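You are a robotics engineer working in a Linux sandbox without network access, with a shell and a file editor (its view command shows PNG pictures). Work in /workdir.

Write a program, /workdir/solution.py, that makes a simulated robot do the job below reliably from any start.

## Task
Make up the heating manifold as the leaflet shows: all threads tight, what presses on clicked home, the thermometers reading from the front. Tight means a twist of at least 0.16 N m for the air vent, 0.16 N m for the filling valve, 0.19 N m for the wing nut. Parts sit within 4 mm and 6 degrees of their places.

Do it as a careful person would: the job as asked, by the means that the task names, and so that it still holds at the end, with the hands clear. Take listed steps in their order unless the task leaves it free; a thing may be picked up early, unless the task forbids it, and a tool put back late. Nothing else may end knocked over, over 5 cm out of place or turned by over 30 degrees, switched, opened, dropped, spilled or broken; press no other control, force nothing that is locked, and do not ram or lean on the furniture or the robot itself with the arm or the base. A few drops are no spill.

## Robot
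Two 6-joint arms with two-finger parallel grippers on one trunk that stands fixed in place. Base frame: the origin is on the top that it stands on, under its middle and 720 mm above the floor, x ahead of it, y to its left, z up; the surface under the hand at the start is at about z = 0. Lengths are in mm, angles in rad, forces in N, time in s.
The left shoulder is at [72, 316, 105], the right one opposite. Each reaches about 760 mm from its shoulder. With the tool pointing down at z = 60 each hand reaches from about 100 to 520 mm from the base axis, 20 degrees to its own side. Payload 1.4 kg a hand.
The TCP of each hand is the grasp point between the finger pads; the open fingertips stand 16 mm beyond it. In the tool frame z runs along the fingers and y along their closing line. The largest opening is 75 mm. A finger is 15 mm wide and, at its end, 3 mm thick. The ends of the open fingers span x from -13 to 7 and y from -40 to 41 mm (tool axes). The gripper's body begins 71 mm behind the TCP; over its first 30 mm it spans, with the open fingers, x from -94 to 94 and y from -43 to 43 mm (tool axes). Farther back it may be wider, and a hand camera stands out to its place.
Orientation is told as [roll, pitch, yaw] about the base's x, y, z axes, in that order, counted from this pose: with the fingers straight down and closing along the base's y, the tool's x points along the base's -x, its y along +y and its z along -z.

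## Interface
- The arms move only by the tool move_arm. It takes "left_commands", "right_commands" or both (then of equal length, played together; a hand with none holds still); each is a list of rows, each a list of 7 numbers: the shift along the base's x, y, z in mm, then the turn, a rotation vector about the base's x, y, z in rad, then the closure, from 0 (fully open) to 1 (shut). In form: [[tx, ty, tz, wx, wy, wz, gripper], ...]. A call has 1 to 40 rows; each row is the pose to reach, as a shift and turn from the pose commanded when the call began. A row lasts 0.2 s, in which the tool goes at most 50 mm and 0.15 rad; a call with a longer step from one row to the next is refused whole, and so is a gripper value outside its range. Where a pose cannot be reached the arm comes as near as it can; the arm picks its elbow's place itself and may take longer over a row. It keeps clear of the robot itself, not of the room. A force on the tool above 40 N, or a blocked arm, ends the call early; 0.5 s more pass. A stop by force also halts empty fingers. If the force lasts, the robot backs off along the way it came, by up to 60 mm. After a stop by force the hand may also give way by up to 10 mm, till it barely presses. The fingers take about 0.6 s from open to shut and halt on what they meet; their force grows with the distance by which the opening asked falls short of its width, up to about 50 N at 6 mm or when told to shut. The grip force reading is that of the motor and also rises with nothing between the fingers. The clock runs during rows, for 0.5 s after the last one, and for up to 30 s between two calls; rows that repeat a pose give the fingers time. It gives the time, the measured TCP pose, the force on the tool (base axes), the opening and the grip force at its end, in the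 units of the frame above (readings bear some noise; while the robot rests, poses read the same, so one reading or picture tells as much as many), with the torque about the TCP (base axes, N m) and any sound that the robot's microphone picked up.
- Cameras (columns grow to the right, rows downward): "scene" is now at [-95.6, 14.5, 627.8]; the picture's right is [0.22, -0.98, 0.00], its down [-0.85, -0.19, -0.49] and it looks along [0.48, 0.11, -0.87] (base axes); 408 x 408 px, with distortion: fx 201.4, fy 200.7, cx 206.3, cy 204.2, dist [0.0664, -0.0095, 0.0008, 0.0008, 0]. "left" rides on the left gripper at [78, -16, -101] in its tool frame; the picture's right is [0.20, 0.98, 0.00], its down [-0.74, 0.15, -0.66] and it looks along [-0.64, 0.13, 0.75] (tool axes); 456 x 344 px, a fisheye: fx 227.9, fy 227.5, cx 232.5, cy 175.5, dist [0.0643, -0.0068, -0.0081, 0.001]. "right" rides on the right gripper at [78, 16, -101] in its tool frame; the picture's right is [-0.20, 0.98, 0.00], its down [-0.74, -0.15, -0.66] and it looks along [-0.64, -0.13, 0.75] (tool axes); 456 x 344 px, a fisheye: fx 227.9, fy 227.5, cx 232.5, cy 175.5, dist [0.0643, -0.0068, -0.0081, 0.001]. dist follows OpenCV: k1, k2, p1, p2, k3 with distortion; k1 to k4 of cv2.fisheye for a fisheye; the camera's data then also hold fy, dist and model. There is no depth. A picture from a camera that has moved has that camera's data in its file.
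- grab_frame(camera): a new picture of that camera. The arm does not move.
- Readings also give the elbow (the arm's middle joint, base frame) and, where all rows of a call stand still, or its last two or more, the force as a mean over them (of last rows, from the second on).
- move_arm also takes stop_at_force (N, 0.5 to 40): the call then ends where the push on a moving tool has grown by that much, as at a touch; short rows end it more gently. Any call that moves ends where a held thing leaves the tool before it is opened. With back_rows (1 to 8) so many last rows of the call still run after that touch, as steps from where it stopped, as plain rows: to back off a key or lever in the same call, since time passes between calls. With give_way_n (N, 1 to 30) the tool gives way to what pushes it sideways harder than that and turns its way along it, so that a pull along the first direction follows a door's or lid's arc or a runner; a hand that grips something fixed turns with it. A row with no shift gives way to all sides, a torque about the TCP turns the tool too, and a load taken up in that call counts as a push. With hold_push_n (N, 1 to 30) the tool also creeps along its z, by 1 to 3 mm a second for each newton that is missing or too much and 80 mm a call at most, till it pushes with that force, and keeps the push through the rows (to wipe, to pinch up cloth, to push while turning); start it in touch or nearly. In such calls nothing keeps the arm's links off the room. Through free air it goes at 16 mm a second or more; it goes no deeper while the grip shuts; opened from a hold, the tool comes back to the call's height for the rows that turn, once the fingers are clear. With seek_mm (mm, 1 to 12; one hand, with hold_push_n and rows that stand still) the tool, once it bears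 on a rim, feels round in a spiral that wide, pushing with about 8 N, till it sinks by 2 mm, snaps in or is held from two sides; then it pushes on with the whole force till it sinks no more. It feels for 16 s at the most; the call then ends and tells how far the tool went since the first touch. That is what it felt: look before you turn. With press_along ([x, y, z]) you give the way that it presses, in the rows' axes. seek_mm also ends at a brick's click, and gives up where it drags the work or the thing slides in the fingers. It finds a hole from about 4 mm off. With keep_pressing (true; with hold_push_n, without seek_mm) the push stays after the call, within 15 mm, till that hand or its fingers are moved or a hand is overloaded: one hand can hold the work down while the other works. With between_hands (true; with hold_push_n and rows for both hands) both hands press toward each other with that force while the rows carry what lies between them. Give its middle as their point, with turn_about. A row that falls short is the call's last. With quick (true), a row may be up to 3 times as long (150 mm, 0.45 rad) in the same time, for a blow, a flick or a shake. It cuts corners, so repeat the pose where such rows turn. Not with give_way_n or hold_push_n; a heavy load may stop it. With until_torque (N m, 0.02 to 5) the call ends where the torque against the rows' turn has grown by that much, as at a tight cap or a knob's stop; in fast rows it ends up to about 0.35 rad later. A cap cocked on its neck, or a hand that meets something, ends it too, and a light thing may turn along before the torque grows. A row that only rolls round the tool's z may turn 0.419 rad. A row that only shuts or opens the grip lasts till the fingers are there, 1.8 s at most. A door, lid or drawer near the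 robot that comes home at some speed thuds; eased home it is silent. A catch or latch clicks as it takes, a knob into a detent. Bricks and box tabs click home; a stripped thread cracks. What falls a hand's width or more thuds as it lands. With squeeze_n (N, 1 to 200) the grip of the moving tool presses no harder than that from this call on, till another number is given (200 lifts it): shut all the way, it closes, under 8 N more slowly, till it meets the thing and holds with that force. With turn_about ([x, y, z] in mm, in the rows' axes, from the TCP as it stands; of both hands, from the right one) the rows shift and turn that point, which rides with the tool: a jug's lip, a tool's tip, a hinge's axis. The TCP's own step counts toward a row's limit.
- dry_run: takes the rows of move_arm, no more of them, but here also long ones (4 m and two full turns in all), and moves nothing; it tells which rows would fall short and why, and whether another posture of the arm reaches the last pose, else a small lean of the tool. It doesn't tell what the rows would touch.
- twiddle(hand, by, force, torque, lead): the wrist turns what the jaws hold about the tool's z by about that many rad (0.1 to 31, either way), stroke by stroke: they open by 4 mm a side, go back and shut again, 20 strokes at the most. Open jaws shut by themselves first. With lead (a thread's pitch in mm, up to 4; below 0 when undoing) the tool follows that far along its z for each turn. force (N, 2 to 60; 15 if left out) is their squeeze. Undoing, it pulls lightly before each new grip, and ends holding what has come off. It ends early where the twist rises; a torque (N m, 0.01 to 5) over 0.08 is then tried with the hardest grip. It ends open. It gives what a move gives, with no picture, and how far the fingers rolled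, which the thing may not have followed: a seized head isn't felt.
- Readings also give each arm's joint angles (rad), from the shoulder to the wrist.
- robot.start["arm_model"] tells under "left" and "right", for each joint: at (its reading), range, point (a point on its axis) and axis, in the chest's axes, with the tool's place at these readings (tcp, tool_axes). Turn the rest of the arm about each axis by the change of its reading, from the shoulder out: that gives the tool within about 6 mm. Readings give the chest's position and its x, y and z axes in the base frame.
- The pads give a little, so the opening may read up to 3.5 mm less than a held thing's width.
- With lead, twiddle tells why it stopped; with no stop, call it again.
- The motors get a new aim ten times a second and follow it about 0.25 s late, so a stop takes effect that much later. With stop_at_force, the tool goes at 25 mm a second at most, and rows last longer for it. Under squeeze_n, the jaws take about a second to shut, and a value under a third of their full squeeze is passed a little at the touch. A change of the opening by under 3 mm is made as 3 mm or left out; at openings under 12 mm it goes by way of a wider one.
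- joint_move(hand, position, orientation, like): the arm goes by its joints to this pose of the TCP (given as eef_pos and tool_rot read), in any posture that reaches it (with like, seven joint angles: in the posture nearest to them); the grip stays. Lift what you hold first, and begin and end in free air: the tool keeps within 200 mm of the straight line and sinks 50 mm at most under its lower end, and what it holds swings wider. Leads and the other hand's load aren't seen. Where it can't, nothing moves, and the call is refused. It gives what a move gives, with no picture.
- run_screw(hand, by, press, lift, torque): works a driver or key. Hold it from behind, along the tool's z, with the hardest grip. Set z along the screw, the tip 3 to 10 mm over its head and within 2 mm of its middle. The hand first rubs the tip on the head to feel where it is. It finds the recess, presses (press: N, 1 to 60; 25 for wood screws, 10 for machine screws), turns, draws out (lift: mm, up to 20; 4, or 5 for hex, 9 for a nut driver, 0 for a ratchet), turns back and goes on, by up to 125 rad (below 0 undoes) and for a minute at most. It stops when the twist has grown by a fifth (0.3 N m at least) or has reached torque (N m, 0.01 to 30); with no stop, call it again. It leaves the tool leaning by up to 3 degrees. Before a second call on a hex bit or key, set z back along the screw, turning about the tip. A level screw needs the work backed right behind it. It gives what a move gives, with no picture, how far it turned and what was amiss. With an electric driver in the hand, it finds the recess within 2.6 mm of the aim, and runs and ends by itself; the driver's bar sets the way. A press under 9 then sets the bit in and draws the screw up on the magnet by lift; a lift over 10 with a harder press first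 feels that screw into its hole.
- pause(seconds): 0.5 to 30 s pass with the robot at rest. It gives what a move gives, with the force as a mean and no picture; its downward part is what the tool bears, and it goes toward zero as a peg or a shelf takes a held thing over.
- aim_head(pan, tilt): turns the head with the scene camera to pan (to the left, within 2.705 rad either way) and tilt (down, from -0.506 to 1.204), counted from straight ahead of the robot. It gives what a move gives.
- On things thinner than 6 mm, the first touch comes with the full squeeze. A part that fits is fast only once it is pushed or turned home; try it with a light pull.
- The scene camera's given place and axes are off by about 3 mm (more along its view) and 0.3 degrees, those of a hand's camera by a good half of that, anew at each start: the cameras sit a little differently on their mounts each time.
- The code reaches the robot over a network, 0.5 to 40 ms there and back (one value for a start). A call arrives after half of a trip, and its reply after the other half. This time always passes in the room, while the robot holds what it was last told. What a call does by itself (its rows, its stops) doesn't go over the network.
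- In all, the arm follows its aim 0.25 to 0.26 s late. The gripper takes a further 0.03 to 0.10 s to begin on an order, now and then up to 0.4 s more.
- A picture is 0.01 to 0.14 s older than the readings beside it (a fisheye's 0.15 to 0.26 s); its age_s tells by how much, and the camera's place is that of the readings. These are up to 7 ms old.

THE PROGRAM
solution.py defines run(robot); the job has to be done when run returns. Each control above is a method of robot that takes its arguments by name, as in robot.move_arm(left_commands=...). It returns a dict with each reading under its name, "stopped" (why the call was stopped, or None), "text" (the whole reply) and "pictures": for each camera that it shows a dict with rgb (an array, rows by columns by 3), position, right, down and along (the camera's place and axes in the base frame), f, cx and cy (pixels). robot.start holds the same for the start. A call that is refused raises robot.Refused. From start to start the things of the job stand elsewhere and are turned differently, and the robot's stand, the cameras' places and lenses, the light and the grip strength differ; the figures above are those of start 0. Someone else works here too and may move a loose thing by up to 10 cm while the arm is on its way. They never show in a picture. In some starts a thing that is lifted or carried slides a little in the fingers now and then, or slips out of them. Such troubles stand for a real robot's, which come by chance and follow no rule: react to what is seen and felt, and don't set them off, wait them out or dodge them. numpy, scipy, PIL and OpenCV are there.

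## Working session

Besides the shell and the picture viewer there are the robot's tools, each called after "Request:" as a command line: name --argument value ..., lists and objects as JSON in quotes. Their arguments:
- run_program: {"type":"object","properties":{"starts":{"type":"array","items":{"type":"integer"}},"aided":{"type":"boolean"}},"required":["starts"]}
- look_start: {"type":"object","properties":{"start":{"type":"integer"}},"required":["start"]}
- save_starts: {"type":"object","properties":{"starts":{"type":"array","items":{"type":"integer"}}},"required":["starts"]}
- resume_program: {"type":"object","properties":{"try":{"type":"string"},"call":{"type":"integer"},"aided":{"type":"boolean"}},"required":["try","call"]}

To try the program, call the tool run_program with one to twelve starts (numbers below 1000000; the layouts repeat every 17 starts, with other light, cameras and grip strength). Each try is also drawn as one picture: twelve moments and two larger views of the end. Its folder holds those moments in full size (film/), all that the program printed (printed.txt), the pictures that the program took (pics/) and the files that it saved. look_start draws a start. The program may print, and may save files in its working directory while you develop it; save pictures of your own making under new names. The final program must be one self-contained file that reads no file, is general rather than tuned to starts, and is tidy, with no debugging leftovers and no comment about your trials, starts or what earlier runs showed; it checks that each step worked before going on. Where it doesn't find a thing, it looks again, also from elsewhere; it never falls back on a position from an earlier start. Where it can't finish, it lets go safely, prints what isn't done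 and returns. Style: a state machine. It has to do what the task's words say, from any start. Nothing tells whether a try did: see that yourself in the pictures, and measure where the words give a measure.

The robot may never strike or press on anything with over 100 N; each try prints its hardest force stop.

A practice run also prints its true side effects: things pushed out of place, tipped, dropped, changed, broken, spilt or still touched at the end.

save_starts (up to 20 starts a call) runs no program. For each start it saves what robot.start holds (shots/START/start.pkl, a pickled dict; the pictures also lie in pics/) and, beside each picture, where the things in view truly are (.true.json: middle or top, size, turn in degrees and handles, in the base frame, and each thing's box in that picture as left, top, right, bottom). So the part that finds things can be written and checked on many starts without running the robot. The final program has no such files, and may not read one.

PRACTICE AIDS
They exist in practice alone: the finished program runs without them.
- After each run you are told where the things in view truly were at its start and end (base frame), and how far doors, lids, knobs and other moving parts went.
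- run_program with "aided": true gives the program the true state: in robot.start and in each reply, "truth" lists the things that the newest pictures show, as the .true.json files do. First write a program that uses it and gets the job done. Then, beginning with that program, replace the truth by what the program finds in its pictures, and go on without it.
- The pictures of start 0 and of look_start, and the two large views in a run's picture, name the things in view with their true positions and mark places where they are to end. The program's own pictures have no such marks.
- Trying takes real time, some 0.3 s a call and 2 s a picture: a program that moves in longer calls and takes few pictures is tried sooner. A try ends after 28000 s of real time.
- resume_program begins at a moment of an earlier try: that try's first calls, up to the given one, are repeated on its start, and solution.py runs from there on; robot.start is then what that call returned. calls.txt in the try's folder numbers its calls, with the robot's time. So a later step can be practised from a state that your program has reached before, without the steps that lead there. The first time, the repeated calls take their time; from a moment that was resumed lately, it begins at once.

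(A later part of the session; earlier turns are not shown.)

```bash
cd /workdir && cat src/d_vision.py src/e_kin.py
```

```text
# --------------------------------------------------------------------------------------------- vision


class Picture:
    """One camera picture with its lens model and, per pixel, how well it suits each colour."""

    def __init__(self, data):
        self.rgb = np.ascontiguousarray(data['rgb'], np.float32)
        self.fisheye = data.get('model') == 'fisheye'
        self.focal = np.array([data['f'], data.get('fy', data['f'])])
        self.middle = np.array([data['cx'], data['cy']])
        self.dist = np.r_[np.asarray(data.get('dist', []), float), np.zeros(5)]
        u, _, vt = np.linalg.svd(np.array([data['right'], data['down'], data['along']], float).T)
        self.pose = pose(data['position'], u @ vt)
        self.size = np.array(self.rgb.shape[1::-1])
        self.hand, self.arm, self.q, self.opening = [], None, None, None
        self.suits = self._colours()

    def update(self):
        """For a hand's camera: takes its true pose, and that of the hand before it, from what is known of the arm."""
        self.pose = self.arm.tool(self.q) @ self.arm.mount
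        self.hand = [(hand_shape(round(self.opening)), inverse(self.arm.mount))]

    def _colours(self):
        r, g, b = np.log(cv2.GaussianBlur(self.rgb, (0, 0), 0.6) + 8).transpose(2, 0, 1)
        u, v, light = r - g, b - g, (r + g + b) / 3
        wood = (u > 0.07) & (u < 0.32) & (v < -0.06) & (v > -0.36) & (light > 4.4) & (r < 5.55)
        usual = np.median(np.c_[u[wood], v[wood], light[wood]], 0) if wood.sum() > 1500 else (0.17, -0.17, 5.0)
        clipped, yellow = ramp(r, 5.53, 5.56), ramp(v / usual[1], 0.2, 0.5)
        u, v, level = u - usual[0] + 0.17, v - usual[1] - 0.17, usual[2]
        red = ramp(u + 0.35 * np.minimum(v, 0), 0.25, 0.45)
        blue = ramp(v - u, 0.35, 0.6)
        brass = ramp(-v, 0.33, 0.52) * (1 - red)
        plain = np.clip(1 - red - blue - brass, 0, 1)
        warm, dim = np.maximum(ramp(u - v, 0.14, 0.27), clipped * yellow), ramp(level - light, 0.35, 0.7)
        neutral = plain * (1 - warm)
        suits = np.zeros(self.rgb.shape[:2] + (ANY + 1,), np.float32)
        for colour, value in ((WOOD, plain * warm), (RED, red), (BLUE, blue), (BRASS, brass), (STEEL, neutral),
                              (GREY, neutral), (WHITE, neutral * (1 - 0.6 * dim)), (HAND, plain * dim), (HOLE, 0.7),
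                              (DARK, neutral * ramp(level - light, 0.1, 0.45))):
            suits[..., colour] = value
        return suits

    def pixels(self, p):
        """Pixels of points given in the camera's axes."""
        d, x, y, z = self.dist, p[..., 0], p[..., 1], p[..., 2]
        if self.fisheye:
            r = np.hypot(x, y) + 1e-9
            a = np.minimum(np.arctan2(r, z), 1.5)
            s = a * a
            k = a * (1 + s * (d[0] + s * (d[1] + s * (d[2] + s * d[3])))) / r
            x, y = x * k, y * k
        else:
            z = np.maximum(z, 0.45 * np.hypot(x, y))
            x, y = x / z, y / z
            s = x * x + y * y
            k = 1 + s * (d[0] + s * (d[1] + s * d[4]))
            x, y = (x * k + 2 * d[2] * x * y + d[3] * (s + 2 * x * x), y * k + d[2] * (s + 2 * y * y) + 2 * d[3] * x * y)
        return np.stack([x, y], -1) * self.focal + self.middle

    def rays(self, uv):
        """Unit rays, in the camera's axes, through the given pixels."""
        goal = (np.asarray(uv, float) - self.middle) / self.focal
        guess = goal.copy()
        for _ in range(6):
            if self.fisheye:
                a = np.linalg.norm(guess, axis=-1, keepdims=True) + 1e-9
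                ray = np.concatenate([guess * np.sin(a) / a, np.cos(a)], -1)
            else:
                ray = unit(np.concatenate([guess, np.ones_like(guess[..., :1])], -1))
            guess += 0.87 * (goal - (self.pixels(ray) - self.middle) / self.focal)
        return ray

    def inside(self, uv, rim=3):
        ok = np.all((uv > rim) & (uv < self.size - 1 - rim), -1)
        return ok & (np.linalg.norm(uv - self.size / 2, axis=-1) < 246 - rim) if self.fisheye else ok

    def suit(self, uv, colour):
        x, y = (np.clip(np.rint(uv[..., k]).astype(int), 0, self.size[k] - 1) for k in (0, 1))
        return self.suits[y, x, colour]

    def colour_at(self, uv):
        grid = np.ascontiguousarray(uv, np.float32)
        return cv2.remap(self.rgb, grid[..., 0], grid[..., 1], cv2.INTER_LINEAR, borderMode=cv2.BORDER_REPLICATE)


def first_hit(bodies, rays):
    """Depth and colour of what each ray from the camera meets first; bodies are (shape, pose in the camera)."""
    depth, colour = np.full(len(rays), np.inf), np.full(len(rays), -1)
    for shape, T in bodies:
        d, solid = shape.cast(inverse(T)[:3, 3], rays @ T[:3, :3])
        nearer = d < depth
        depth[nearer], colour[nearer] = d[nearer], shape.colour[solid[nearer]]
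    return depth, colour


def outline(picture, shape, T, others, ground):
    """The edge points of a shape at T (camera axes) that should show, with the colours inside and outside."""
    point, along, face_a, face_b, solid = shape.edges()
    sight = point - inverse(T)[:3, 3]
    a, b = (face_a * sight).sum(1), (face_b * sight).sum(1)
    index = np.nonzero(a * b < 0)[0]
    p = apply(T, point[index])
    uv = picture.pixels(p)
    tangent = picture.pixels(p + 0.2 * along[index] @ T[:3, :3].T) - uv
    normal = unit(tangent[:, ::-1] * (1, -1))
    outward = unit(np.cross(p, along[index] @ T[:3, :3].T))
    outward *= np.sign((outward * ((face_a + face_b)[index] @ T[:3, :3].T)).sum(1))[:, None]
    normal *= np.sign((normal * (picture.pixels(p + 0.2 * outward) - uv)).sum(1))[:, None]
    reach = np.linalg.norm(p, axis=1)
    density = np.linalg.norm(tangent, axis=1) / 0.2 * shape.spacing
    keep = picture.inside(uv) & (density > 0.25)
    index, p, normal, outward, reach, density = (v[keep] for v in (index, p, normal, outward, reach, density))
    bodies, step = [(shape, T)] + others, outward * (reach / picture.focal[0])[:, None]
    depth, colour = first_hit(bodies, unit(np.concatenate([p - 0.3 * step, p + 0.6 * step, p - 2.2 * step, p + 2.2 * step])))
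    depth, colour = depth.reshape(4, -1), colour.reshape(4, -1)
    own = shape.colour[solid[index]]
    colour[colour < 0] = ground
    keep = ((colour[0] == own) & (depth[0] > reach - 6) & (depth[1] > reach - 4) & (colour[1] != own)
            & (colour[2] == own) & (colour[3] == colour[1]) & (colour[1] != HAND))
    return index[keep], normal[keep], own[keep], colour[1][keep], np.minimum(density[keep] / 3, 1)


def find_edges(picture, uv, normal, inner, outer, span):
    """Along each normal, the offset (pixels) and quality of the colour step that suits the two colours best."""
    offsets = np.arange(-span - 2, span + 2.1, 0.5)
    line = uv[:, None] + offsets[None, :, None] * normal[:, None]
    side = (normal[:, ::-1] * (1, -1))[:, None]
    rgb = (picture.colour_at(line - side) + picture.colour_at(line) + picture.colour_at(line + side)) / 3
    slope = np.linalg.norm(rgb[:, 4:] - rgb[:, :-4], axis=2) + np.linalg.norm(rgb[:, 3:-1] - rgb[:, 1:-3], axis=2)
    left, mid, right = slope[:, 1:-3], slope[:, 2:-2], slope[:, 3:-1]
    a, b = picture.suit(line, inner[:, None]), picture.suit(line, outer[:, None])
    evidence = np.clip(np.maximum(a[:, :-8] - a[:, 8:], b[:, 8:] - b[:, :-8]), 0, 1)
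    evidence = (0.15 + evidence) * (0.3 + 0.7 * a[:, :-8]) / 1.15
    quality = (mid >= left) * (mid > right) * evidence * mid / (mid + 40)
    centres = offsets[4:-4]
    best = np.argmax(quality * np.exp(-0.5 * (centres / (0.7 * span)) ** 2), 1)
    rows = np.arange(len(uv))
    left, mid, right = left[rows, best], mid[rows, best], right[rows, best]
    fine = 0.25 * (right - left) / np.maximum(2 * mid - left - right, 1e-6)
    return centres[best] + np.clip(fine, -0.25, 0.25) + 0.15, quality[rows, best]


class Fit:
    """A fitted pose, its covariance, and the share of the model's edges that were found on it."""

    def __init__(self, T, cov, support, count):
        self.pose, self.cov, self.support, self.count = T, cov, support, count


def fit_edges(picture, shape, T, prior, others=(), ground=WOOD, spans=(10, 6, 4, 2.5, 2), anchor=None):
    """Fits the pose T (camera axes) of a shape to the picture's edges.

    prior is the information matrix of the step from anchor to the result. others only hide edges or lie behind them.
    """
    anchor = T if anchor is None else anchor
    fit = Fit(T, np.linalg.inv(prior), 0.0, 0)
    for span in spans:
        index, normal, inner, outer, density = outline(picture, shape, T, list(others), ground)
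        if len(index) < 6:
            return Fit(T, fit.cov, 0.0, 0)
        point = shape.edges()[0][index]
        uv = picture.pixels(apply(T, point))
        offset, quality = find_edges(picture, uv, normal, inner, outer, span)
        found = uv + normal * offset[:, None]
        for scale in (0.6 * span, 0.4 * span, 0.25 * span, 0.25 * span):
            p = apply(T, point)
            uv = picture.pixels(p)
            miss = ((found - uv) * normal).sum(1)
            rate = np.stack([((picture.pixels(p + 0.1 * e) - uv) * normal).sum(1) / 0.1 for e in np.eye(3)], 1)
            J = np.c_[rate, np.cross(p - T[:3, 3], rate)]
            weight = density * quality / (1 + (miss / scale) ** 2) ** 2 / max(0.5, 0.3 * span) ** 2
            cov = np.linalg.inv(J.T @ (J * weight[:, None]) + prior)
            T = nudged(T, cov @ (J.T @ (weight * miss) - prior @ difference(T, anchor)))
        good = (np.abs(miss) < 1.0) & (quality > 0.08)
        fit = Fit(T, cov, float(density @ good / density.sum()), float(density @ good))
        fit.edges = index, normal, found, quality * density, inner, outer
    return fit


def fit_widely(picture, shape, starts, prior, others, spans, anchor=None, enough=0.85):
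    """The best of the fits from several poses; the first is kept unless another is clearly better."""
    best = None
    for T in starts:
        fit = fit_edges(picture, shape, T, prior, others, spans=spans, anchor=anchor)
        if best is None or fit.support * fit.count > 1.15 * best.support * best.count:
            best = fit
        if best.support > enough and best.count > 30:
            break
    return best


def information(spread, R=np.eye(3), lever=(0, 0, 0)):
    """Information matrix of a pose whose six spreads are given in the axes R, for the point lever from its origin."""
    B = np.kron(np.eye(2), R.T)
    B[:3, 3:] = R.T @ np.cross(lever, np.eye(3))
    return B.T @ np.diag(1 / np.asarray(spread, float) ** 2) @ B


# ----------------------------------------------------------------------------------------- kinematics

LOWEST = np.array([-2.583, -1.535, 0.30, -1.535, 0.035, -2.059])
HIGHEST = np.array([3.019, 2.059, 3.054, 1.535, 3.106, 2.059])
UPPER_ARM, FOREARM, CRANK = 264.0, math.hypot(245, 60), math.atan2(60, 245)
WRIST, TOOL, TOOL_OFFSET, CHEST = 74.0, 166.2, 44.0, 105.1


def arm_base(hand):
    return np.array([60.0, -300.0 * SIDE[hand], CHEST])


def forward(hand, q, links=False):
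    """Tool poses for joint angles (..., 6); with links, also shoulder, elbow and the two wrist centres."""
    side, q = SIDE[hand], np.moveaxis(np.asarray(q, float), -1, 0)[..., None]
    radial = np.cos(q[0]) * EX + np.sin(side * q[0]) * EY
    across = np.cos(q[0]) * EY - np.sin(side * q[0]) * EX

    def leaning(angle):
        return np.sin(angle) * radial + np.cos(angle) * EZ

    pitch, swing, roll = q[1] + q[2] + q[3], side * (pi / 2 - q[4]), side * q[5]
    shoulder = arm_base(hand) + 20 * radial
    elbow = shoulder + UPPER_ARM * leaning(q[1])
    knuckle = elbow + FOREARM * leaning(q[1] + q[2] - CRANK)
    wrist = knuckle + WRIST * leaning(pitch)
    z, x = np.cos(swing) * leaning(pitch) + np.sin(swing) * across, leaning(pitch + pi / 2)
    x = np.cos(roll) * x + np.sin(roll) * np.cross(z, x)
    T = np.zeros(z.shape[:-1] + (4, 4))
    T[..., :3, :] = np.stack([x, np.cross(z, x), z, wrist + TOOL * z + TOOL_OFFSET * x], -1)
    T[..., 3, 3] = 1
    return (T, np.stack([shoulder, elbow, knuckle, wrist], -2)) if links else T


def backward(hand, T):
    """Joint angles for tool poses (..., 4, 4); a pose out of reach gives an elbow angle beyond its range."""
    side, x, z = SIDE[hand], T[..., :3, 0], T[..., :3, 2]
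    w = T[..., :3, 3] - TOOL * z - TOOL_OFFSET * x - arm_base(hand)
    turn = np.arctan2(w[..., 1], w[..., 0])
    c, s = np.cos(turn), np.sin(turn)
    swing = np.arcsin(np.clip(c * z[..., 1] - s * z[..., 0], -1, 1))
    pitch = np.arctan2(c * z[..., 0] + s * z[..., 1], z[..., 2]) % (2 * pi)
    u, v = np.hypot(w[..., 0], w[..., 1]) - 20 - WRIST * np.sin(pitch), w[..., 2] - WRIST * np.cos(pitch)
    bend = np.arccos(np.clip((u * u + v * v - UPPER_ARM ** 2 - FOREARM ** 2) / (2 * UPPER_ARM * FOREARM), -1, 1))
    lift = np.arctan2(u, v) - np.arctan2(FOREARM * np.sin(bend), UPPER_ARM + FOREARM * np.cos(bend))
    x0 = np.stack([np.cos(pitch) * c, np.cos(pitch) * s, -np.sin(pitch)], -1)
    roll = np.arctan2((x * np.cross(z, x0)).sum(-1), (x * x0).sum(-1))
    return np.stack([side * turn, lift, bend + CRANK, pitch - lift - bend - CRANK, pi / 2 - side * swing, side * roll], -1)


def leeway(q):
    """How far the nearest joint is from the end of its range."""
    return np.minimum(q - LOWEST, HIGHEST - q).min(-1)


def jacobian(hand, q):
    """Shift of the TCP and turn of the tool for a unit step of each joint."""
    T = forward(hand, q + np.vstack([np.zeros(6), np.eye(6) * 1e-5]))
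    return np.array([difference(step, T[0]) for step in T[1:]]).T / 1e-5
```

```bash
cd /workdir && cat src/f_arm.py
```

```text
# ---------------------------------------------------------------------------------------------- an arm

STIFFNESS = np.array([80e3, 80e3, 80e3, 10e3, 10e3, 10e3])
FLEX = np.array([1.0, 1.2, 2.5, 5.0, 5.0, 5.0]) * 1e-6
FRICTION = np.array([0.005, 0.008, 0.019, 0.0215, 0.0185, 0.0145])
SCATTER = np.array([0.0013, 0.008, 0.008, 0.003, 0.0022, 0.0025])
PLAY = np.array([0.0025, 0.0015, 0.001, 0.001, 0.001, 0.0015])
SCRUB_PUSH = 4.5
USUAL_ERROR = np.r_[np.zeros(6), 0, 0, -4, 0, -0.018, 0, 0.005, 0.008, 0.008]
ERROR_SPREAD = np.r_[0.012, 0.015, 0.02, 0.05, 0.035, 0.05, 10, 10, 4, 0.01, 0.008, 0.012, 0.004, 0.008, 0.006]


class Trouble(Exception):
    """A step didn't go as planned; the state machine decides how to go on."""


class NoWay(Trouble):
    """A place can't be come at; the arm is still in free air."""


class Unseen(Trouble):
    """The manifold is not where it was thought to be."""


def reported_pose(reply, hand):
    roll, pitch, yaw = reply[hand + '_tool_rot']
    return pose(reply[hand + '_eef_pos'], rotation(yaw * EZ) @ rotation(pitch * EY) @ rotation(roll * EX) @ TOOL_DOWN)


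def roll_pitch_yaw(T):
    R = T[:3, :3] @ TOOL_DOWN
    return [math.atan2(R[2, 1], R[2, 2]), -math.asin(R[2, 0]), math.atan2(R[1, 0], R[0, 0])]


class Arm:
    """One arm: its readings, the error of those readings, and moves that allow for the joints' friction.

    Joint angles are as the motors read them; tool poses are true ones. error holds the joints' offsets, the shift
    and turn of the trunk, and the sag of three joints.
    """

    def __init__(self, robot, hand):
        self.robot, self.hand = robot, hand
        self.error, self.sense = USUAL_ERROR.copy(), np.zeros(6)
        self.mount = self.told_mount = inverse(reported_pose(robot.start, hand)) @ Picture(robot.start['pictures'][hand]).pose
        self.q = self.aim = backward(hand, reported_pose(robot.start, hand))
        self.opening, self.adrift = OPEN, True
        self.load, self.held, self.firm, self.heard = None, None, True, ''
        self.note(robot.start)

    def note(self, reply, aims=()):
        """Takes in the readings after a call that led through these aims."""
        q = backward(self.hand, reported_pose(reply, self.hand))
        middle, band = self.aim_for(q, 0) - q, self.friction(q)
        for aim in aims:
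            step = np.clip(self.q, aim - middle - band, aim - middle + band) - self.q
            self.sense, self.q = np.clip(self.sense + step / PLAY, -1, 1), self.q + step
        if not len(aims):
            self.sense = np.clip(self.sense + (q - self.q) / PLAY, -1, 1)
        self.q, self.reply = q, reply
        self.width, self.twist = reply[self.hand + '_width'], reply[self.hand + '_moment'][2]
        self.push = reply.get(self.hand + '_mean force', reply[self.hand + '_force'])[2]
        self.heard += str(reply.get('heard') or '')

    @staticmethod
    def deviation(q, error):
        fore, pitch = np.sin(q[..., 1] + q[..., 2] - CRANK), np.sin(q[..., 1:4].sum(-1))
        sag = np.zeros_like(q)
        sag[..., 1:4] = error[12:] * np.stack([np.sin(q[..., 1]) + 0.6 * fore, fore + 0.33 * pitch, pitch], -1)
        return error[:6] + sag

    def slackened(self):
        """The joint angles less the play that the last movement has left and the flex under the load."""
        return self.q - PLAY * self.sense - FLEX * self.bearing(self.q)

    def tool(self, q=None, error=None, links=False):
        q, error = self.slackened() if q is None else q, self.error if error is None else error
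        T, centres = forward(self.hand, q + self.deviation(q, error), True)
        trunk = self.trunk(error)
        return (trunk @ T, apply(trunk, centres)) if links else trunk @ T

    @staticmethod
    def trunk(error):
        return nudged(shift(z=CHEST), error[6:12]) @ shift(z=-CHEST)

    def joints(self, T):
        q = backward(self.hand, inverse(self.trunk(self.error)) @ T)
        return q - self.deviation(q, self.error)

    def near_joints(self, T):
        """Joint angles that put the TCP at T, with the tool leaning outward where the wrist can't bend far enough."""
        T = np.array(T)
        for _ in range(5):
            q = self.joints(T)
            excess = np.clip(np.maximum(q[..., 3] - HIGHEST[3] + 0.07, 0.2 * (LOWEST[2] + 0.07 - q[..., 2])), 0, 0.3)
            turn = SIDE[self.hand] * q[..., 0]
            axis = np.cross(np.stack([np.sin(turn), -np.cos(turn), 0 * turn], -1)[..., None, :], -np.eye(3))
            lean = 0.6 * excess[..., None, None]
            T[..., :3, :3] = (np.eye(3) + np.sin(lean) * axis + (1 - np.cos(lean)) * axis @ axis) @ T[..., :3, :3]
        return self.joints(T)

    def rows(self, aims, opening, step=44.0):
        """Rows for move_arm that lead from the present aim through these aims, and the aim of each row."""
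        dense = [self.aim]
        for goal in aims:
            for count in itertools.count(1):
                piece = np.linspace(dense[-1], goal, count + 1)
                T = forward(self.hand, piece)
                if (np.linalg.norm(np.diff(T[:, :3, 3], axis=0), axis=1).max() < step
                        and np.linalg.norm(np.diff(T[:, :3, :3], axis=0), axis=(1, 2)).max() < step / 230):
                    break
            dense += list(piece[1:])
        T = forward(self.hand, np.array(dense))
        steps = np.array([difference(A, T[0]) for A in T])
        for before, step in zip(steps, steps[1:]):
            if length(step[3:] - before[3:]) > pi:
                step[3:] -= 2 * pi * unit(step[3:])
        return [[*map(float, step), 1 - opening / OPEN] for step in steps[1:]], dense[1:]

    def send(self, aims, opening=None, rest=0, step=44.0, **options):
        """Leads the motors' aim through the given joint angles, then lets rest rows pass."""
        self.opening = self.opening if opening is None else float(np.clip(opening, 0, OPEN))
        aims = [np.clip(q, LOWEST + 0.004, HIGHEST - 0.004) for q in aims]
        aims += aims[-1:] * rest
        while aims:
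            rows, aims = self.rows(aims, self.opening, step)
            count = next((k for k, row in enumerate(rows) if k == 40 or length(row[3:6]) > 2.9), len(rows))
            self.note(self.robot.move_arm(**{self.hand + '_commands': rows[:count]}, **options), aims[:count])
            if self.reply['stopped'] or 'short' in self.reply['text']:
                self.aim, self.adrift = self.q, True
                raise Trouble(f"the {self.hand} arm was stopped ({self.reply['stopped'] or 'it fell short'})")
            self.aim, aims = aims[count - 1], aims[count:]

    def would_pass(self, path):
        """Whether the robot's own guard lets the arm follow this path."""
        rows = self.rows(path, self.opening, 70.0)[0]
        rows = rows[::-1][::math.ceil(len(rows) / 40)][::-1]
        try:
            return 'short' not in self.robot.dry_run(**{self.hand + '_commands': rows})['text']
        except self.robot.Refused:
            return False

    def anchor(self):
        """In free air: makes the motors' aim a known one again."""
        if self.adrift:
            aim = np.clip(self.aim_for(self.q, 0), LOWEST + 0.02, HIGHEST - 0.02)
            T = forward(self.hand, aim)
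            self.note(self.robot.joint_move(hand=self.hand, position=T[:3, 3].tolist(), orientation=roll_pitch_yaw(T)))
            self.aim, self.adrift = aim, False

    def back_off(self, height, opening):
        """After a stop: sets the fingers, then goes straight up from wherever the motors' aim has been left."""
        self.opening = float(np.clip(opening, 0, OPEN))
        for heights in ([0.0] * 3, np.linspace(0, height, 6)[1:]):
            rows = [[0.0, 0.0, float(h), 0.0, 0.0, 0.0, 1 - self.opening / OPEN] for h in heights]
            self.note(self.robot.move_arm(**{self.hand + '_commands': rows}))
        self.adrift = True
        self.anchor()

    def torques(self, q, force, point, torque=(0, 0, 0)):
        """The joints' torques (N mm) with which the tool exerts a force at this point of its own, and a torque."""
        lever = forward(self.hand, q)[:3, :3] @ point
        return jacobian(self.hand, q).T @ np.r_[force, np.cross(lever, force) + torque]

    def lead(self, q, force, point, torque=(0, 0, 0)):
        """How far the aim must run ahead of q for the tool to exert them without moving."""
        return self.torques(q, force, point, torque) * (1 / STIFFNESS + FLEX)

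    def bearing(self, q):
        """The joints' torques that carry the load."""
        if self.load is None:
            return np.zeros(6)
        return self.torques(q, self.load.kind.weight * EZ, apply(self.held, self.load.kind.middle))

    def friction(self, q):
        """How far each joint lags behind its aim; at the shoulder this grows with the weight that it bears."""
        weight = abs(sin(q[1]) + 0.6 * sin(q[1] + q[2] - CRANK) + 0.2 * sin(q[1:4].sum()))
        return FRICTION + np.eye(6)[1] * 0.016 * weight

    def aim_for(self, q, way):
        """The aim that brings the joints to q when they move this way (-1, 0 or 1 each)."""
        band = self.friction(q)
        return q + self.bearing(q) / STIFFNESS + way * band - 0.2 * (band - FRICTION)

    def follow(self, path, opening=None, rest=3, step=44.0, exact=False):
        """Moves along a path of postures, each joint's aim running ahead by its lag; exact takes that up before each leg."""
        aims, last, way = [], self.q, np.zeros(6)
        for q in path:
            q = q + FLEX * self.bearing(q)
            before, way = way, np.where(np.abs(q - last) > 0.004, np.sign(q - last), 0)
            aims += [self.aim_for(last, 0.8 * way)] * int(exact and (way != before).any()) + [self.aim_for(q, way)]
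            last = q
        self.send(aims, opening, rest, step)

    def jog(self, steps, extra=0.0):
        """A small move of some joints, while the others stay at rest in the middle of their friction."""
        start, way = self.q, np.sign(steps)
        count = int(np.abs(steps).max() / 0.012) + 2
        self.send([self.aim_for(start + t * steps, way * min(1.0, 0.75 + t)) + t * way * extra
                   for t in np.linspace(0, 1, count)], rest=3)

    def raised(self, q, heights):
        """The postures with the TCP at these heights straight above that of q; far out, only shoulder and wrist move."""
        start, postures = forward(self.hand, q)[:3, 3], np.tile(q, (len(heights), 1))
        outward = (start - arm_base(self.hand)) * (1, 1, 0)
        if length(outward) < 190:
            return backward(self.hand, np.array([shift(z=h) @ forward(self.hand, q) for h in heights]))
        outward = unit(outward)
        for _ in range(4):
            T, centres = forward(self.hand, postures, True)
            miss = start + np.outer(heights, EZ) - T[:, :3, 3]
            shoulder, knuckle = (T[:, :3, 3] - centres[:, k] for k in (0, 2))
            postures[:, 1] -= miss[:, 2] / np.maximum(shoulder @ outward, 90)
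            miss = start - forward(self.hand, postures)[:, :3, 3]
            postures[:, 3] -= miss @ outward / np.maximum(-knuckle[:, 2], 150)
            postures[:, 3] = np.minimum(postures[:, 3], max(q[3], HIGHEST[3] - 0.04))
        return postures

    def correction(self, goal, point, slack):
        """Joint steps that bring the tool to goal, and the miss that remains if only the shoulder moves.

        point is the tool's point that matters most, slack what may be missed there (3 shifts, 3 turns). The shoulder
        is always free, as it makes the last way down; other joints move only where that is worth their scatter.
        """
        lowered, offset = self.slackened(), shift(*point)
        for _ in range(3):
            lowered[1] += (goal @ offset - self.tool(lowered) @ offset)[2, 3] / self.sink(lowered, point)
        T = self.tool(lowered)
        J = self.rates(lowered, point)
        miss = difference(goal @ offset, T @ offset)
        A, b, best = J / slack[:, None], miss / slack, (np.inf, None)
        for mask in itertools.product((0, 1), (1,), (0, 1), (0, 1), (0, 1), (0, 1)):
            steps = np.linalg.solve((A.T @ A) * np.outer(mask, mask) + np.eye(6) * 50, (A.T @ b) * mask)
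            noise = (np.delete(A, 2, 0) * SCATTER * mask)[:, [0, 2, 3, 4, 5]]
            cost = length(b - A @ steps) ** 2 + (noise ** 2).sum() + 0.15 * sum(mask)
            best = min(best, (cost, steps), key=lambda pair: pair[0])
        return best[1] + lowered - self.slackened(), miss

    def rates(self, q, point):
        """The shift of a point of the tool and the tool's turn for a unit step of each joint."""
        J = jacobian(self.hand, q)
        J[:3] += np.cross(J[3:].T, forward(self.hand, q)[:3, :3] @ point).T
        return J

    def sink(self, q, point):
        """How far a point of the tool moves up for a unit step of the shoulder."""
        T, centres = forward(self.hand, q, True)
        return -max(float((apply(T, point) - centres[0]) @ unit(centres[0] - arm_base(self.hand))), 60.0)

    def approach(self, goal, point, slack, above, opening=None):
        """From over goal, comes straight down till the tool is this far above it."""
        q, height = self.slackened() + self.correction(goal, point, slack)[0], (self.tool() - goal)[2, 3]
        self.follow(self.raised(q, np.linspace(height, above, int(abs(height - above) / 15) + 2)), opening, step=14.0, exact=True)

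    def rise(self, height, opening=None):
        heights = np.linspace(0, height, int(height / 12) + 2)[1:]
        self.follow(self.raised(self.slackened(), heights), opening, step=16.0, exact=True)

    def steer(self, goal, point, slack, tries=6):
        """Trims the posture until lowering the shoulder alone leads to goal. Gives the miss that remains."""
        extra = np.zeros(6)
        for _ in range(tries):
            steps, miss = self.correction(goal, point, slack)
            steps[1], start = 0, self.q
            if not steps.any() or length(miss / slack) < 1:
                return miss
            self.jog(steps + PLAY * (np.sign(steps) - self.sense) * (steps != 0), extra)
            stuck = (steps != 0) & ((self.q - start) * np.sign(steps) < 0.4 * np.abs(steps))
            extra = np.where(stuck, extra + 0.18 * FRICTION, extra / 2)
        return self.correction(goal, point, slack)[1]

    def lower(self, height, point, within=1.5):
        """Lowers a point of the tool to this height with the shoulder alone; gives how far above it stays."""
        for attempt in range(3):
            above = apply(self.tool(), point)[2] - height
            if above < within or attempt == 2:
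                return above
            self.jog(np.eye(6)[1] * above / -self.sink(self.q, point), 0.005 * attempt)

    def scrub(self, point, radius, turn, first):
        """Rubs the load to and fro on the rim that it rests on, with the wrist; says whether it has sunk in.

        The strokes form a star of this radius that begins at the heading first; turn is a wiggle about the upright.
        """
        centre, drag, top = self.q, 1.2, None
        J = self.rates(centre, point)
        wrist = np.vstack([np.zeros((3, 3)), np.linalg.pinv(J[[0, 1, 5], 3:] * [[1], [1], [100]], 0.02) * (1, 1, 100)])
        for k in range(11):
            reach = (radius + 0.45 * drag + 0.5) * (k > 0)
            azimuth = first + (k - 1) * 0.8 * pi + (k > 5) * 0.2 * pi
            start, goal = self.q, centre + wrist @ (reach * cos(azimuth), reach * sin(azimuth), turn * (k % 3 - 1))
            goal[:3] = start[:3]
            stroke, way = (J[:3] @ (goal - start)) * (1, 1, 0), np.tanh((goal - start) / 0.003) + np.eye(6)[1]
            force = drag * unit(stroke) * (k > 0) - SCRUB_PUSH * EZ
            lead = self.torques(start, force, point) / STIFFNESS
            self.send([self.aim_for(start + t * (goal - start), way) + lead for t in (0.25, 0.5, 0.75, 1)], rest=1)
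            height, short = apply(self.tool(), point)[2], (J[:3] @ (goal - self.q)) @ unit(stroke)
            log('     scrub', k, 'at', (J[:3] @ (self.q - centre)), 'short', short, 'drag', drag, 'F', self.push)
            top = height if top is None else top
            if height < top - 3:
                break
            drag = float(np.clip(drag + 0.17 * short * (k > 0), 0.3, 7))
        self.send([self.aim_for(np.r_[self.q[:3], centre[3:]], np.eye(6)[1])], rest=2)
        return height < top - 3

    def bear_down(self, point, most):
        """Pushes the load straight down, harder and harder till it is heard to snap home, and eases off again."""
        q = self.q
        for force in np.arange(8, most + 4, 3):
            self.send([self.aim_for(q, 0) + self.lead(q, -force * EZ, point)], rest=3)
            log('     press', force, 'F', self.push, 'z', apply(self.tool(), point)[2], self.heard)
            if self.snapped() or self.push > most:
                break
        q = self.q - FLEX * self.torques(self.q, -force * EZ, point)
        self.send([self.aim_for(q, 0) + self.lead(q, -f * EZ, point) for f in np.linspace(force, 0, 5)], rest=2)

    def snapped(self):
        return 'snap' in self.heard or 'click' in self.heard

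    def grip(self, opening):
        self.send([self.aim_for(self.q, 0)], opening, rest=3)

    def look(self):
        """A picture from the hand's camera, with the camera's true pose and the hand's own shape."""
        picture = Picture(self.robot.grab_frame(camera=self.hand)['pictures'][self.hand])
        self.q = backward(self.hand, picture.pose @ inverse(self.told_mount))
        picture.arm, picture.q, picture.opening = self, self.slackened(), self.width
        picture.update()
        return picture

    def find_mount(self, pictures):
        """Measures where the camera really sits on the hand, from how it sees the fingers."""
        steps = []
        for picture in pictures:
            shape, T = picture.hand[0]
            fit = fit_edges(picture, shape, T, information([2.5] * 3 + [0.003] * 3), ground=ANY, spans=(12, 8, 5, 3, 2))
            if fit.support > 0.7:
                steps.append(difference(inverse(fit.pose), self.mount))
        if steps:
            self.mount = nudged(self.mount, np.median(steps, 0))


class Calibration:
    """Fits the errors of both arms' readings to what their cameras have seen.

    sightings are (picture, Fit) of the plate. landmarks are parts at rest, each with the height of its middle and a
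    list of (picture, ray); the rays must meet at that height. The arms share all errors but the joints' offsets.
    """

    def __init__(self, arms):
        self.arms, self.sightings, self.landmarks = arms, [], []
        self.usual, self.spread = (np.r_[v[:6], v] for v in (USUAL_ERROR, ERROR_SPREAD))
        self.errors = self.usual.copy()

    def share(self, arm, errors):
        first = 6 * self.arms.index(arm)
        return np.r_[errors[first:first + 6], errors[12:]]

    def solve(self, plate):
        steps = self.spread * 1e-3
        for _ in range(3):
            @functools.lru_cache(None)
            def cameras(view):
                return np.array([view.arm.tool(view.q, self.share(view.arm, self.errors + step))
                                 for step in (0, *np.diag(steps))]) @ view.arm.mount

            terms = []
            for view, fit in self.sightings:
                seen = inverse(cameras(view)) @ plate
                J = np.array([difference(T, seen[0]) for T in seen[1:]]).T / steps
                spread = 4 * fit.cov + J[:, :12] @ J[:, :12].T * 0.0015 ** 2 + np.diag([0.2] * 3 + [6e-6] * 3)
                terms.append((J, difference(fit.pose, seen[0]), np.linalg.inv(spread)))
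            for height, views in self.landmarks:
                T = np.array([cameras(view) for view, _ in views])
                rays = np.einsum('neij,nj->nei', T[..., :3, :3], np.array([ray for _, ray in views]))
                p = (T[..., :3, 3] + rays * (height - T[..., 2:3, 3]) / rays[..., 2:])[..., :2]
                for spot in p - p.mean(0):
                    terms.append(((spot[1:] - spot[0]).T / steps, -spot[0], np.eye(2) / 1.3 ** 2))
            matrix = np.diag(1 / self.spread ** 2)
            vector = matrix @ (self.usual - self.errors)
            for J, miss, weight in terms:
                weight = weight / max(1.0, math.sqrt(miss @ weight @ miss / len(miss)) / 2)
                matrix, vector = matrix + J.T @ weight @ J, vector + J.T @ weight @ miss
            self.errors = self.errors + np.linalg.solve(matrix, vector)
        for arm in self.arms:
            arm.error = self.share(arm, self.errors)
```

```bash
cd /workdir && cat src/g_room.py
```

```text
# ------------------------------------------------------------------------- what is known of the bench

HEAD_POST = np.array([(0.0, 0.0, 0.0), (-96.0, 14.0, 628.0)])
PARKED = np.array([-1.0, -0.15, 1.25, 1.1, pi / 2, 0.0])


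class Body:
    """A thing on the bench. A part has a kind, and a place once it sits on the manifold.

    picture and fit tell how it was first seen, failures lists the hands and tool poses that didn't get hold of it,
    and dial_read says whether a thermometer's heading is known.
    """

    def __init__(self, shape, T, kind=None, merit=0.0):
        self.shape, self.pose, self.kind, self.merit = shape, T, kind, merit
        self.place = self.picture = self.fit = None
        self.views, self.failures, self.dial_read = [], [], False

    @property
    def middle(self):
        return apply(self.pose, self.kind.middle)

    @property
    def rest(self):
        return min(self.kind.rests, key=lambda rest: abs(math.acos(rest[2, 2]) - angle_between(self.pose[:3, 2], EZ)))

    def overlaps(self, other):
        points = apply(inverse(self.pose) @ other.pose, other.kind.skin[0])
        return (self.shape.distance(points, 5.0) < 3).mean() > 0.22 or length(self.middle - other.middle) < 18

    def settled(self, eye, floor=0.0):
        """Its pose, levelled and slid along the line of sight from eye till it rests at the height floor."""
        axis = 0 if self.rest is self.kind.rests[0] else 2
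        rest, ray = shift(z=floor) @ self.rest, self.middle - eye
        middle = apply(rest, self.kind.middle)
        yaw = heading(self.pose[:3, axis]) - heading(rest[:3, axis])
        return shift(*(eye + ray * (middle[2] - eye[2]) / ray[2])) @ spin(EZ, yaw) @ shift(*-middle) @ rest


class Place:
    """Where a part of this kind goes: on the plate, or on the bar that has the place base.

    turn is the way round that the part is put, seen its seat as last seen, in the frame of an arm's readings.
    """

    def __init__(self, name, label, base, x, y, z):
        self.kind, self.label, self.base, self.local = KINDS[name], label, base, shift(x, y, z)
        self.part, self.turn, self.seen = None, np.eye(4), None
        self.fast, self.done, self.tries = False, False, 0

    def pose(self, plate):
        if self.base is None:
            return plate.pose @ self.local
        return (self.base.part.pose if self.base.done else self.base.pose(plate)) @ self.local


def leaflet_places():
    """The places of all parts, in the leaflet's order."""
    red, blue = Place('red bar', 'red bar', None, BAR_X, 0, BAR_Z), Place('blue bar', 'blue bar', None, -BAR_X, 0, BAR_Z)
    places = [Place('control unit', 'control unit', None, UNIT_X, 0, PLATE_TOP), red, blue]
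    for name, z in (('clamp', CLAMP_Z), ('wing nut', CLAMP_Z + CLAMP_TOP)):
        places += [Place(name, f'{hand} {name}', None, 0, -side * STUD_Y, z) for hand, side in SIDE.items()]
    for name, bar in (('flow meter', red), ('actuator', blue)):
        places += [Place(name, f'{name} {k + 1}', bar, 0, y, BAR_TOP) for k, y in enumerate(CIRCUITS)]
    ends = (('red thermometer', red, 1), ('blue thermometer', blue, 1), ('filling valve', blue, -1), ('air vent', red, -1))
    return places + [Place(name, name, bar, 0, side * END_Y, BLOCK_TOP) for name, bar, side in ends]


def in_camera(picture, bodies):
    return [(body.shape, inverse(picture.pose) @ body.pose) for body in bodies]


def segment_distance(p, a, b):
    t = np.clip(((p - a) * (b - a)).sum(-1) / ((b - a) ** 2).sum(-1), 0, 1)
    return np.linalg.norm(p - a - t[..., None] * (b - a), axis=-1)


class Sweep:
    """A picture made ready for searching: a grid of rays, and which of them none of the bodies accounts for.

    Without bodies it only serves to measure.
    """

    def __init__(self, picture, bodies):
        self.picture, self.pitch = picture, 3 if picture.fisheye else 1
        self.uv = np.stack(np.meshgrid(*[np.arange(0, n, self.pitch) for n in picture.size]), -1)
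        self.open = picture.inside(self.uv)
        if bodies is not None:
            self.rays = picture.rays(self.uv.reshape(-1, 2))
            self.hide(picture.hand + in_camera(picture, bodies))

    def hide(self, bodies):
        index = np.nonzero(self.open.ravel())[0]
        self.open.ravel()[index[first_hit(bodies, self.rays[index])[1] >= 0]] = False

    def shows(self, uv):
        x, y = (np.clip(np.rint(uv[..., k] / self.pitch).astype(int), 0, self.open.shape[1 - k] - 1) for k in (0, 1))
        return self.open[y, x]

    def spots(self, colour, height, wanted, pitch):
        """Places on the bench where a point at this height would show in this colour."""
        picture = self.picture
        rays = self.rays[(self.open & (picture.suit(self.uv, colour) > 0.45)).ravel()] @ picture.pose[:3, :3].T
        rays = rays[rays[:, 2] < -0.35]
        p = picture.pose[:3, 3] + rays * (height - picture.pose[2, 3]) / rays[:, 2:]
        return np.unique(np.rint(p[wanted(p)] * (1, 1, 0) / pitch), axis=0) * pitch

    def scores(self, skin, T, spots):
        """For a shape at T above each spot: the area that shows in the right colours, and its share of all."""
        picture, (point, normal, colour, area) = self.picture, skin
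        point, normal, camera = apply(T, point), normal @ T[:3, :3].T, inverse(picture.pose)
        facing = unit(picture.pose[:3, 3] - spots) @ normal.T
        centre = apply(camera, spots).astype(np.float32)[:, None]
        uv, rim = (picture.pixels(centre + (p @ camera[:3, :3].T).astype(np.float32)) for p in (point, point + 5 * normal))
        front = np.maximum(facing, 0) * (colour != ANY)
        right = (front * self.shows(uv) * (2 * picture.suit(uv, colour) - 1)).sum(1)
        spill = ((np.abs(facing) < 0.3) * self.shows(rim) * picture.suit(rim, colour)).sum(1)
        return (right - 0.5 * spill) * area, right / (front.sum(1) + 1e-6)

    def guesses(self, skin, rest, key, colour, yaws, wanted, pitch=5.0, count=6, apart=20.0):
        """The likeliest poses of a shape that rests in this way, by colour alone; two headings for each place."""
        key = apply(rest, key)
        spots = self.spots(colour, key[2], wanted, pitch)
        if not len(spots):
            return []
        turns = [spin(EZ, yaw) @ shift(-key[0], -key[1]) @ rest for yaw in yaws]
        if len(spots) > 60 and len(turns) > 1:
            rough = [column[::4] for column in skin[:3]] + [skin[3]]
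            best = np.max([self.scores(rough, T, spots)[0] for T in turns], 0)
            spots = spots[np.argsort(-best)[:max(60, 25 * count)]]
        score, share = np.array([self.scores(skin, T, spots) for T in turns]).transpose(1, 0, 2)
        found = []
        for _ in range(count):
            turn, spot = np.unravel_index(np.argmax(score), score.shape)
            if score[turn, spot] <= 0:
                break
            near = np.linalg.norm(spots - spots[spot], axis=1) < apart
            other = np.where(np.outer(np.abs(wrap(yaws - yaws[turn])) > 1, near), score, -np.inf)
            pairs = [(turn, spot), np.unravel_index(np.argmax(other), score.shape)]
            pairs = pairs[:1 + (other.max() > 0.5 * score[turn, spot])]
            found += [shift(*spots[s]) @ turns[t] for t, s in pairs if share[t, s] > 0.12]
            score[:, near] = -np.inf
        return found

    def parts(self, kind, wanted, bodies, count=6, floor=0.0, pitch=5.0):
        """Parts of this kind that the picture may show, the most convincing first."""
        picture, found = self.picture, []
        others = picture.hand + in_camera(picture, bodies)
        for rest, (key, colour) in itertools.product(kind.rests, kind.keys):
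            span = pi if len(kind.turns) == 2 else 2 * pi
            yaws = np.arange(0, span, min(pi / 12, 12 / kind.size.max()))
            yaws = yaws[:1] if kind.round and rest is kind.rests[0] else yaws
            for T in self.guesses(kind.skin, shift(z=floor) @ rest, key, colour, yaws, wanted, pitch, count):
                part = self.measure(kind, T, others, spans=(7, 4, 2.5, 2) if picture.fisheye else (3, 2, 1.5))
                if part.merit > 0.12:
                    found.append(part)
        return sorted(found, key=lambda part: -part.merit)

    def measure(self, kind, T, others, spans):
        """The part fitted to the picture from the resting pose T on, with a merit from 0 to 1."""
        picture = self.picture
        roll = 0.2 if abs(T[2, 2]) < 0.5 else 0.01
        along = unit(np.cross(np.cross(EZ, T[:3, 2]), EZ)) if roll > 0.1 else EX
        axes = picture.pose[:3, :3].T @ np.array([along, np.cross(EZ, along), EZ]).T
        T = inverse(picture.pose) @ T
        prior = information([12, 12, 2.0, roll, 0.06 if len(kind.rests) > 2 else 0.015, 0.3], axes, T[:3, :3] @ kind.middle)
        fit = fit_edges(picture, kind.shape, T, prior, others, spans=spans)
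        T = kind.levelled(picture.pose @ fit.pose)
        spot = T[None, :3, 3] * (1, 1, 0)
        share = self.scores(kind.skin, shift(*-spot[0]) @ T, spot)[1][0]
        for patch in kind.patches:
            share *= 0.15 + 0.85 * ramp(self.scores(patch, shift(*-spot[0]) @ T, spot)[1][0], -0.7, -0.1)
        part = Body(kind.shape, T, kind, fit.support ** 2 * math.sqrt(max(share, 0)) * min(1.0, fit.count / 18))
        part.picture, part.fit = picture, fit
        return part


def colour_share(picture, kind, T, others):
    """How well what shows of a part at T (camera axes) suits its colours, and how much of it shows."""
    point, normal, colour, _ = kind.skin
    p = apply(T, point)
    front, uv = np.maximum(-(unit(p) * (normal @ T[:3, :3].T)).sum(1), 0) * (colour != ANY), picture.pixels(p)
    shown = front * picture.inside(uv) * (first_hit([(kind.shape, T)] + others, unit(p))[0] > np.linalg.norm(p, axis=1) - 1.5)
    return shown @ picture.suit(uv, colour) / (shown.sum() + 1e-6), shown.sum() / front.sum()


def dial_heading(picture, T):
    """The pose of a thermometer, turned so that its x axis points to the top of the dial, and how clear that is."""
    r, a = np.meshgrid(np.arange(2, 16.1, 0.5), np.radians(np.arange(360)), indexing='ij')
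    x, y = r * np.cos(a), r * np.sin(a)
    p = apply(inverse(picture.pose) @ T, np.stack([x, y, 0 * x + DIAL_TOP], -1))
    seen = first_hit(picture.hand, unit(p.reshape(-1, 3)))[0].reshape(r.shape) > np.linalg.norm(p, axis=-1)
    uv = picture.pixels(p)
    light = picture.colour_at(uv).min(-1)
    ink = np.clip(1 - light / np.median(light, 1, keepdims=True), 0, 0.5) * seen
    ticks = (r > 12.5) * (np.abs(wrap(a)) < 2.3) * np.exp(-(r * wrap(a, pi / 6)) ** 2)
    text = np.exp(-((x + 9) / 3.3) ** 4 - (y / 4.8) ** 4)
    needle = (r < 10.5) * np.exp(-(r * wrap(a - 1.49)) ** 2)
    marks = (2 * ticks + 0.5 * text + needle) * np.sqrt(r)
    marks, ink = (v - v.mean(1, keepdims=True) for v in (marks, ink * np.sqrt(r)))
    match = np.fft.irfft((np.fft.rfft(ink) * np.fft.rfft(marks).conj()).sum(0)) / (length(ink) * length(marks) + 1e-9)
    return T @ spin(EZ, np.radians(np.argmax(match))), float(match.max()) * (picture.inside(uv).mean() > 0.97)


class Room:
    """The plate, the leaflet, the parts and the two arms, and how much room they leave.

    phantoms are parts that were thought to be seen but were not there on a closer look.
    """

    def __init__(self, arms):
        self.arms, self.parts, self.phantoms = arms, [], []
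        self.plate = self.leaflet = None

    def bodies(self, without=None):
        carried = [arm.load for arm in self.arms]
        return [body for body in [self.plate, self.leaflet] + self.parts
                if body is not None and body is not without and body not in carried]

    def gap(self, points, without=None, reach=45.0, bench=True):
        """Distance of points from the bench and what stands on it."""
        gap = np.minimum(points[:, 2], reach) if bench else np.full(len(points), reach)
        for body in self.bodies(without):
            radius = length(body.shape.high - body.shape.low) / 2 + reach
            centre = apply(body.pose, (body.shape.high + body.shape.low) / 2)
            near = np.nonzero(((points - centre) ** 2).sum(1) < radius ** 2)[0]
            if len(near):
                gap[near] = np.minimum(gap[near], body.shape.distance(apply(inverse(body.pose), points[near]), reach))
        return gap

    def robot_gap(self, arm, points, centres):
        """Distance of points (n, m, 3) from the head's post, the arm's own base and upper arm, and the other arm."""
        shoulder, elbow = centres[:, None, 0], centres[:, None, 1]
        limbs = [(*HEAD_POST, 48), (shoulder, elbow, 32), (shoulder, shoulder + EZ, 36)]
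        for other in self.arms:
            limbs.append((arm_base(other.hand) * (1, 1, 0), arm_base(other.hand) * (1, 1, 0.75), 60 if other is arm else 50))
            if other is not arm:
                T, chain = other.tool(PARKED, links=True)
                chain = [*chain, T[:3, 3]]
                limbs += [(a, b, r) for a, b, r in zip(chain, chain[1:], (70, 55, 45, 125))]
        return np.min([segment_distance(points, a, b) - r for a, b, r in limbs], 0)

    def clearance(self, arm, q, opening, without=None, load=None, tips=0.0):
        """For each posture in q, the least gap between the arm, with its load (points, tool axes), and all else.

        tips is allowed in addition between the fingers and the bench top.
        """
        if not len(q):
            return np.zeros(0)
        T, centres = arm.tool(q, links=True)
        balls = hand_balls(arm.hand, round(opening))
        if load is not None:
            balls = np.vstack([balls, np.c_[load, np.zeros(len(load))]])
        points, radius = apply(T, balls[:, :3]), balls[:, 3]
        own = (self.robot_gap(arm, points, centres) - radius).min(1)
        t = np.array([0.3, 0.6, 1.0])[:, None]
        links = np.concatenate([centres[:, 1:2] + t * (centres[:, 2:3] - centres[:, 1:2]), centres[:, 3:]], 1)
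        own = np.minimum(own, (segment_distance(links, *HEAD_POST) - 85).min(1))
        points, radius = np.concatenate([points, links], 1), np.r_[radius, np.full(4, 36.0)]
        gap = self.gap(points.reshape(-1, 3), without, 55.0).reshape(len(q), -1)
        gap = np.where((gap == points[..., 2]) & (radius == 0), gap + tips, gap)
        return np.minimum(own, (gap - radius).min(1))

    def on_bench(self, p):
        """Which points lie where a loose part could be, within the arms' reach and before the leaflet."""
        flat = p[:, :2]
        reach = np.min([np.linalg.norm(flat - arm_base(hand)[:2], axis=1) for hand in SIDE], 0)
        ok = (reach < 730) & (reach > 60) & (flat[:, 0] > 40) & (np.abs(flat[:, 1]) < 720)
        if self.leaflet is not None:
            local = apply(inverse(self.leaflet.pose), p)
            ok &= (local[:, 0] < 0) | (np.abs(local[:, 1]) > 211)
        return ok & (np.linalg.norm(flat, axis=1) > 60)

    def from_bars(self, p):
        """How far points lie outside the patch of bench that the two bars cover in the end."""
        local = apply(inverse(self.plate.pose), p)[..., :2] - (0, 9)
        return np.linalg.norm(np.maximum(np.abs(local) - (76, 191), 0), axis=-1)

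    def floor(self, p):
        return PLATE_TOP * (self.plate.shape.distance(apply(inverse(self.plate.pose), p * (1, 1, 0))[None])[0] < 0.5)

    def loose(self, kind=None):
        return [part for part in self.parts if part.place is None and kind in (None, part.kind)]

    def mounted(self):
        return [part for part in self.bodies() if part.place is not None]

    def doubted(self, part):
        return any(other.kind is part.kind and length(other.middle - part.middle) < 30 for other in self.phantoms)

    def add(self, found):
        """Takes in newly seen parts; of two that claim the same room, the more convincing one stays."""
        for part in found:
            part.merit *= 0.4 if self.doubted(part) else 1
            rivals = [other for other in self.parts if other.overlaps(part) or part.overlaps(other)]
            twin = next((other for other in rivals if other.kind is part.kind and other.rest is part.rest), part)
            part.views = twin.views
            if part.merit > 0.6 and part.kind.size.max() < 120 and all(view is not part.picture for view, _ in part.views):
                part.views.append((part.picture, apply(part.fit.pose, part.kind.middle)))
            if all(other.place is None and other.merit < part.merit for other in rivals):
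                self.parts = [other for other in self.parts if other not in rivals] + [part]

    def keep_best(self):
        """Forgets unconvincing parts of each kind of which too many were seen."""
        ranked = sorted(self.parts, key=lambda part: (part.place is None, -part.merit))
        self.parts = [part for kind in KINDS.values() for rank, part in enumerate(p for p in ranked if p.kind is kind)
                      if rank < kind.count or part.merit > 0.4]
```

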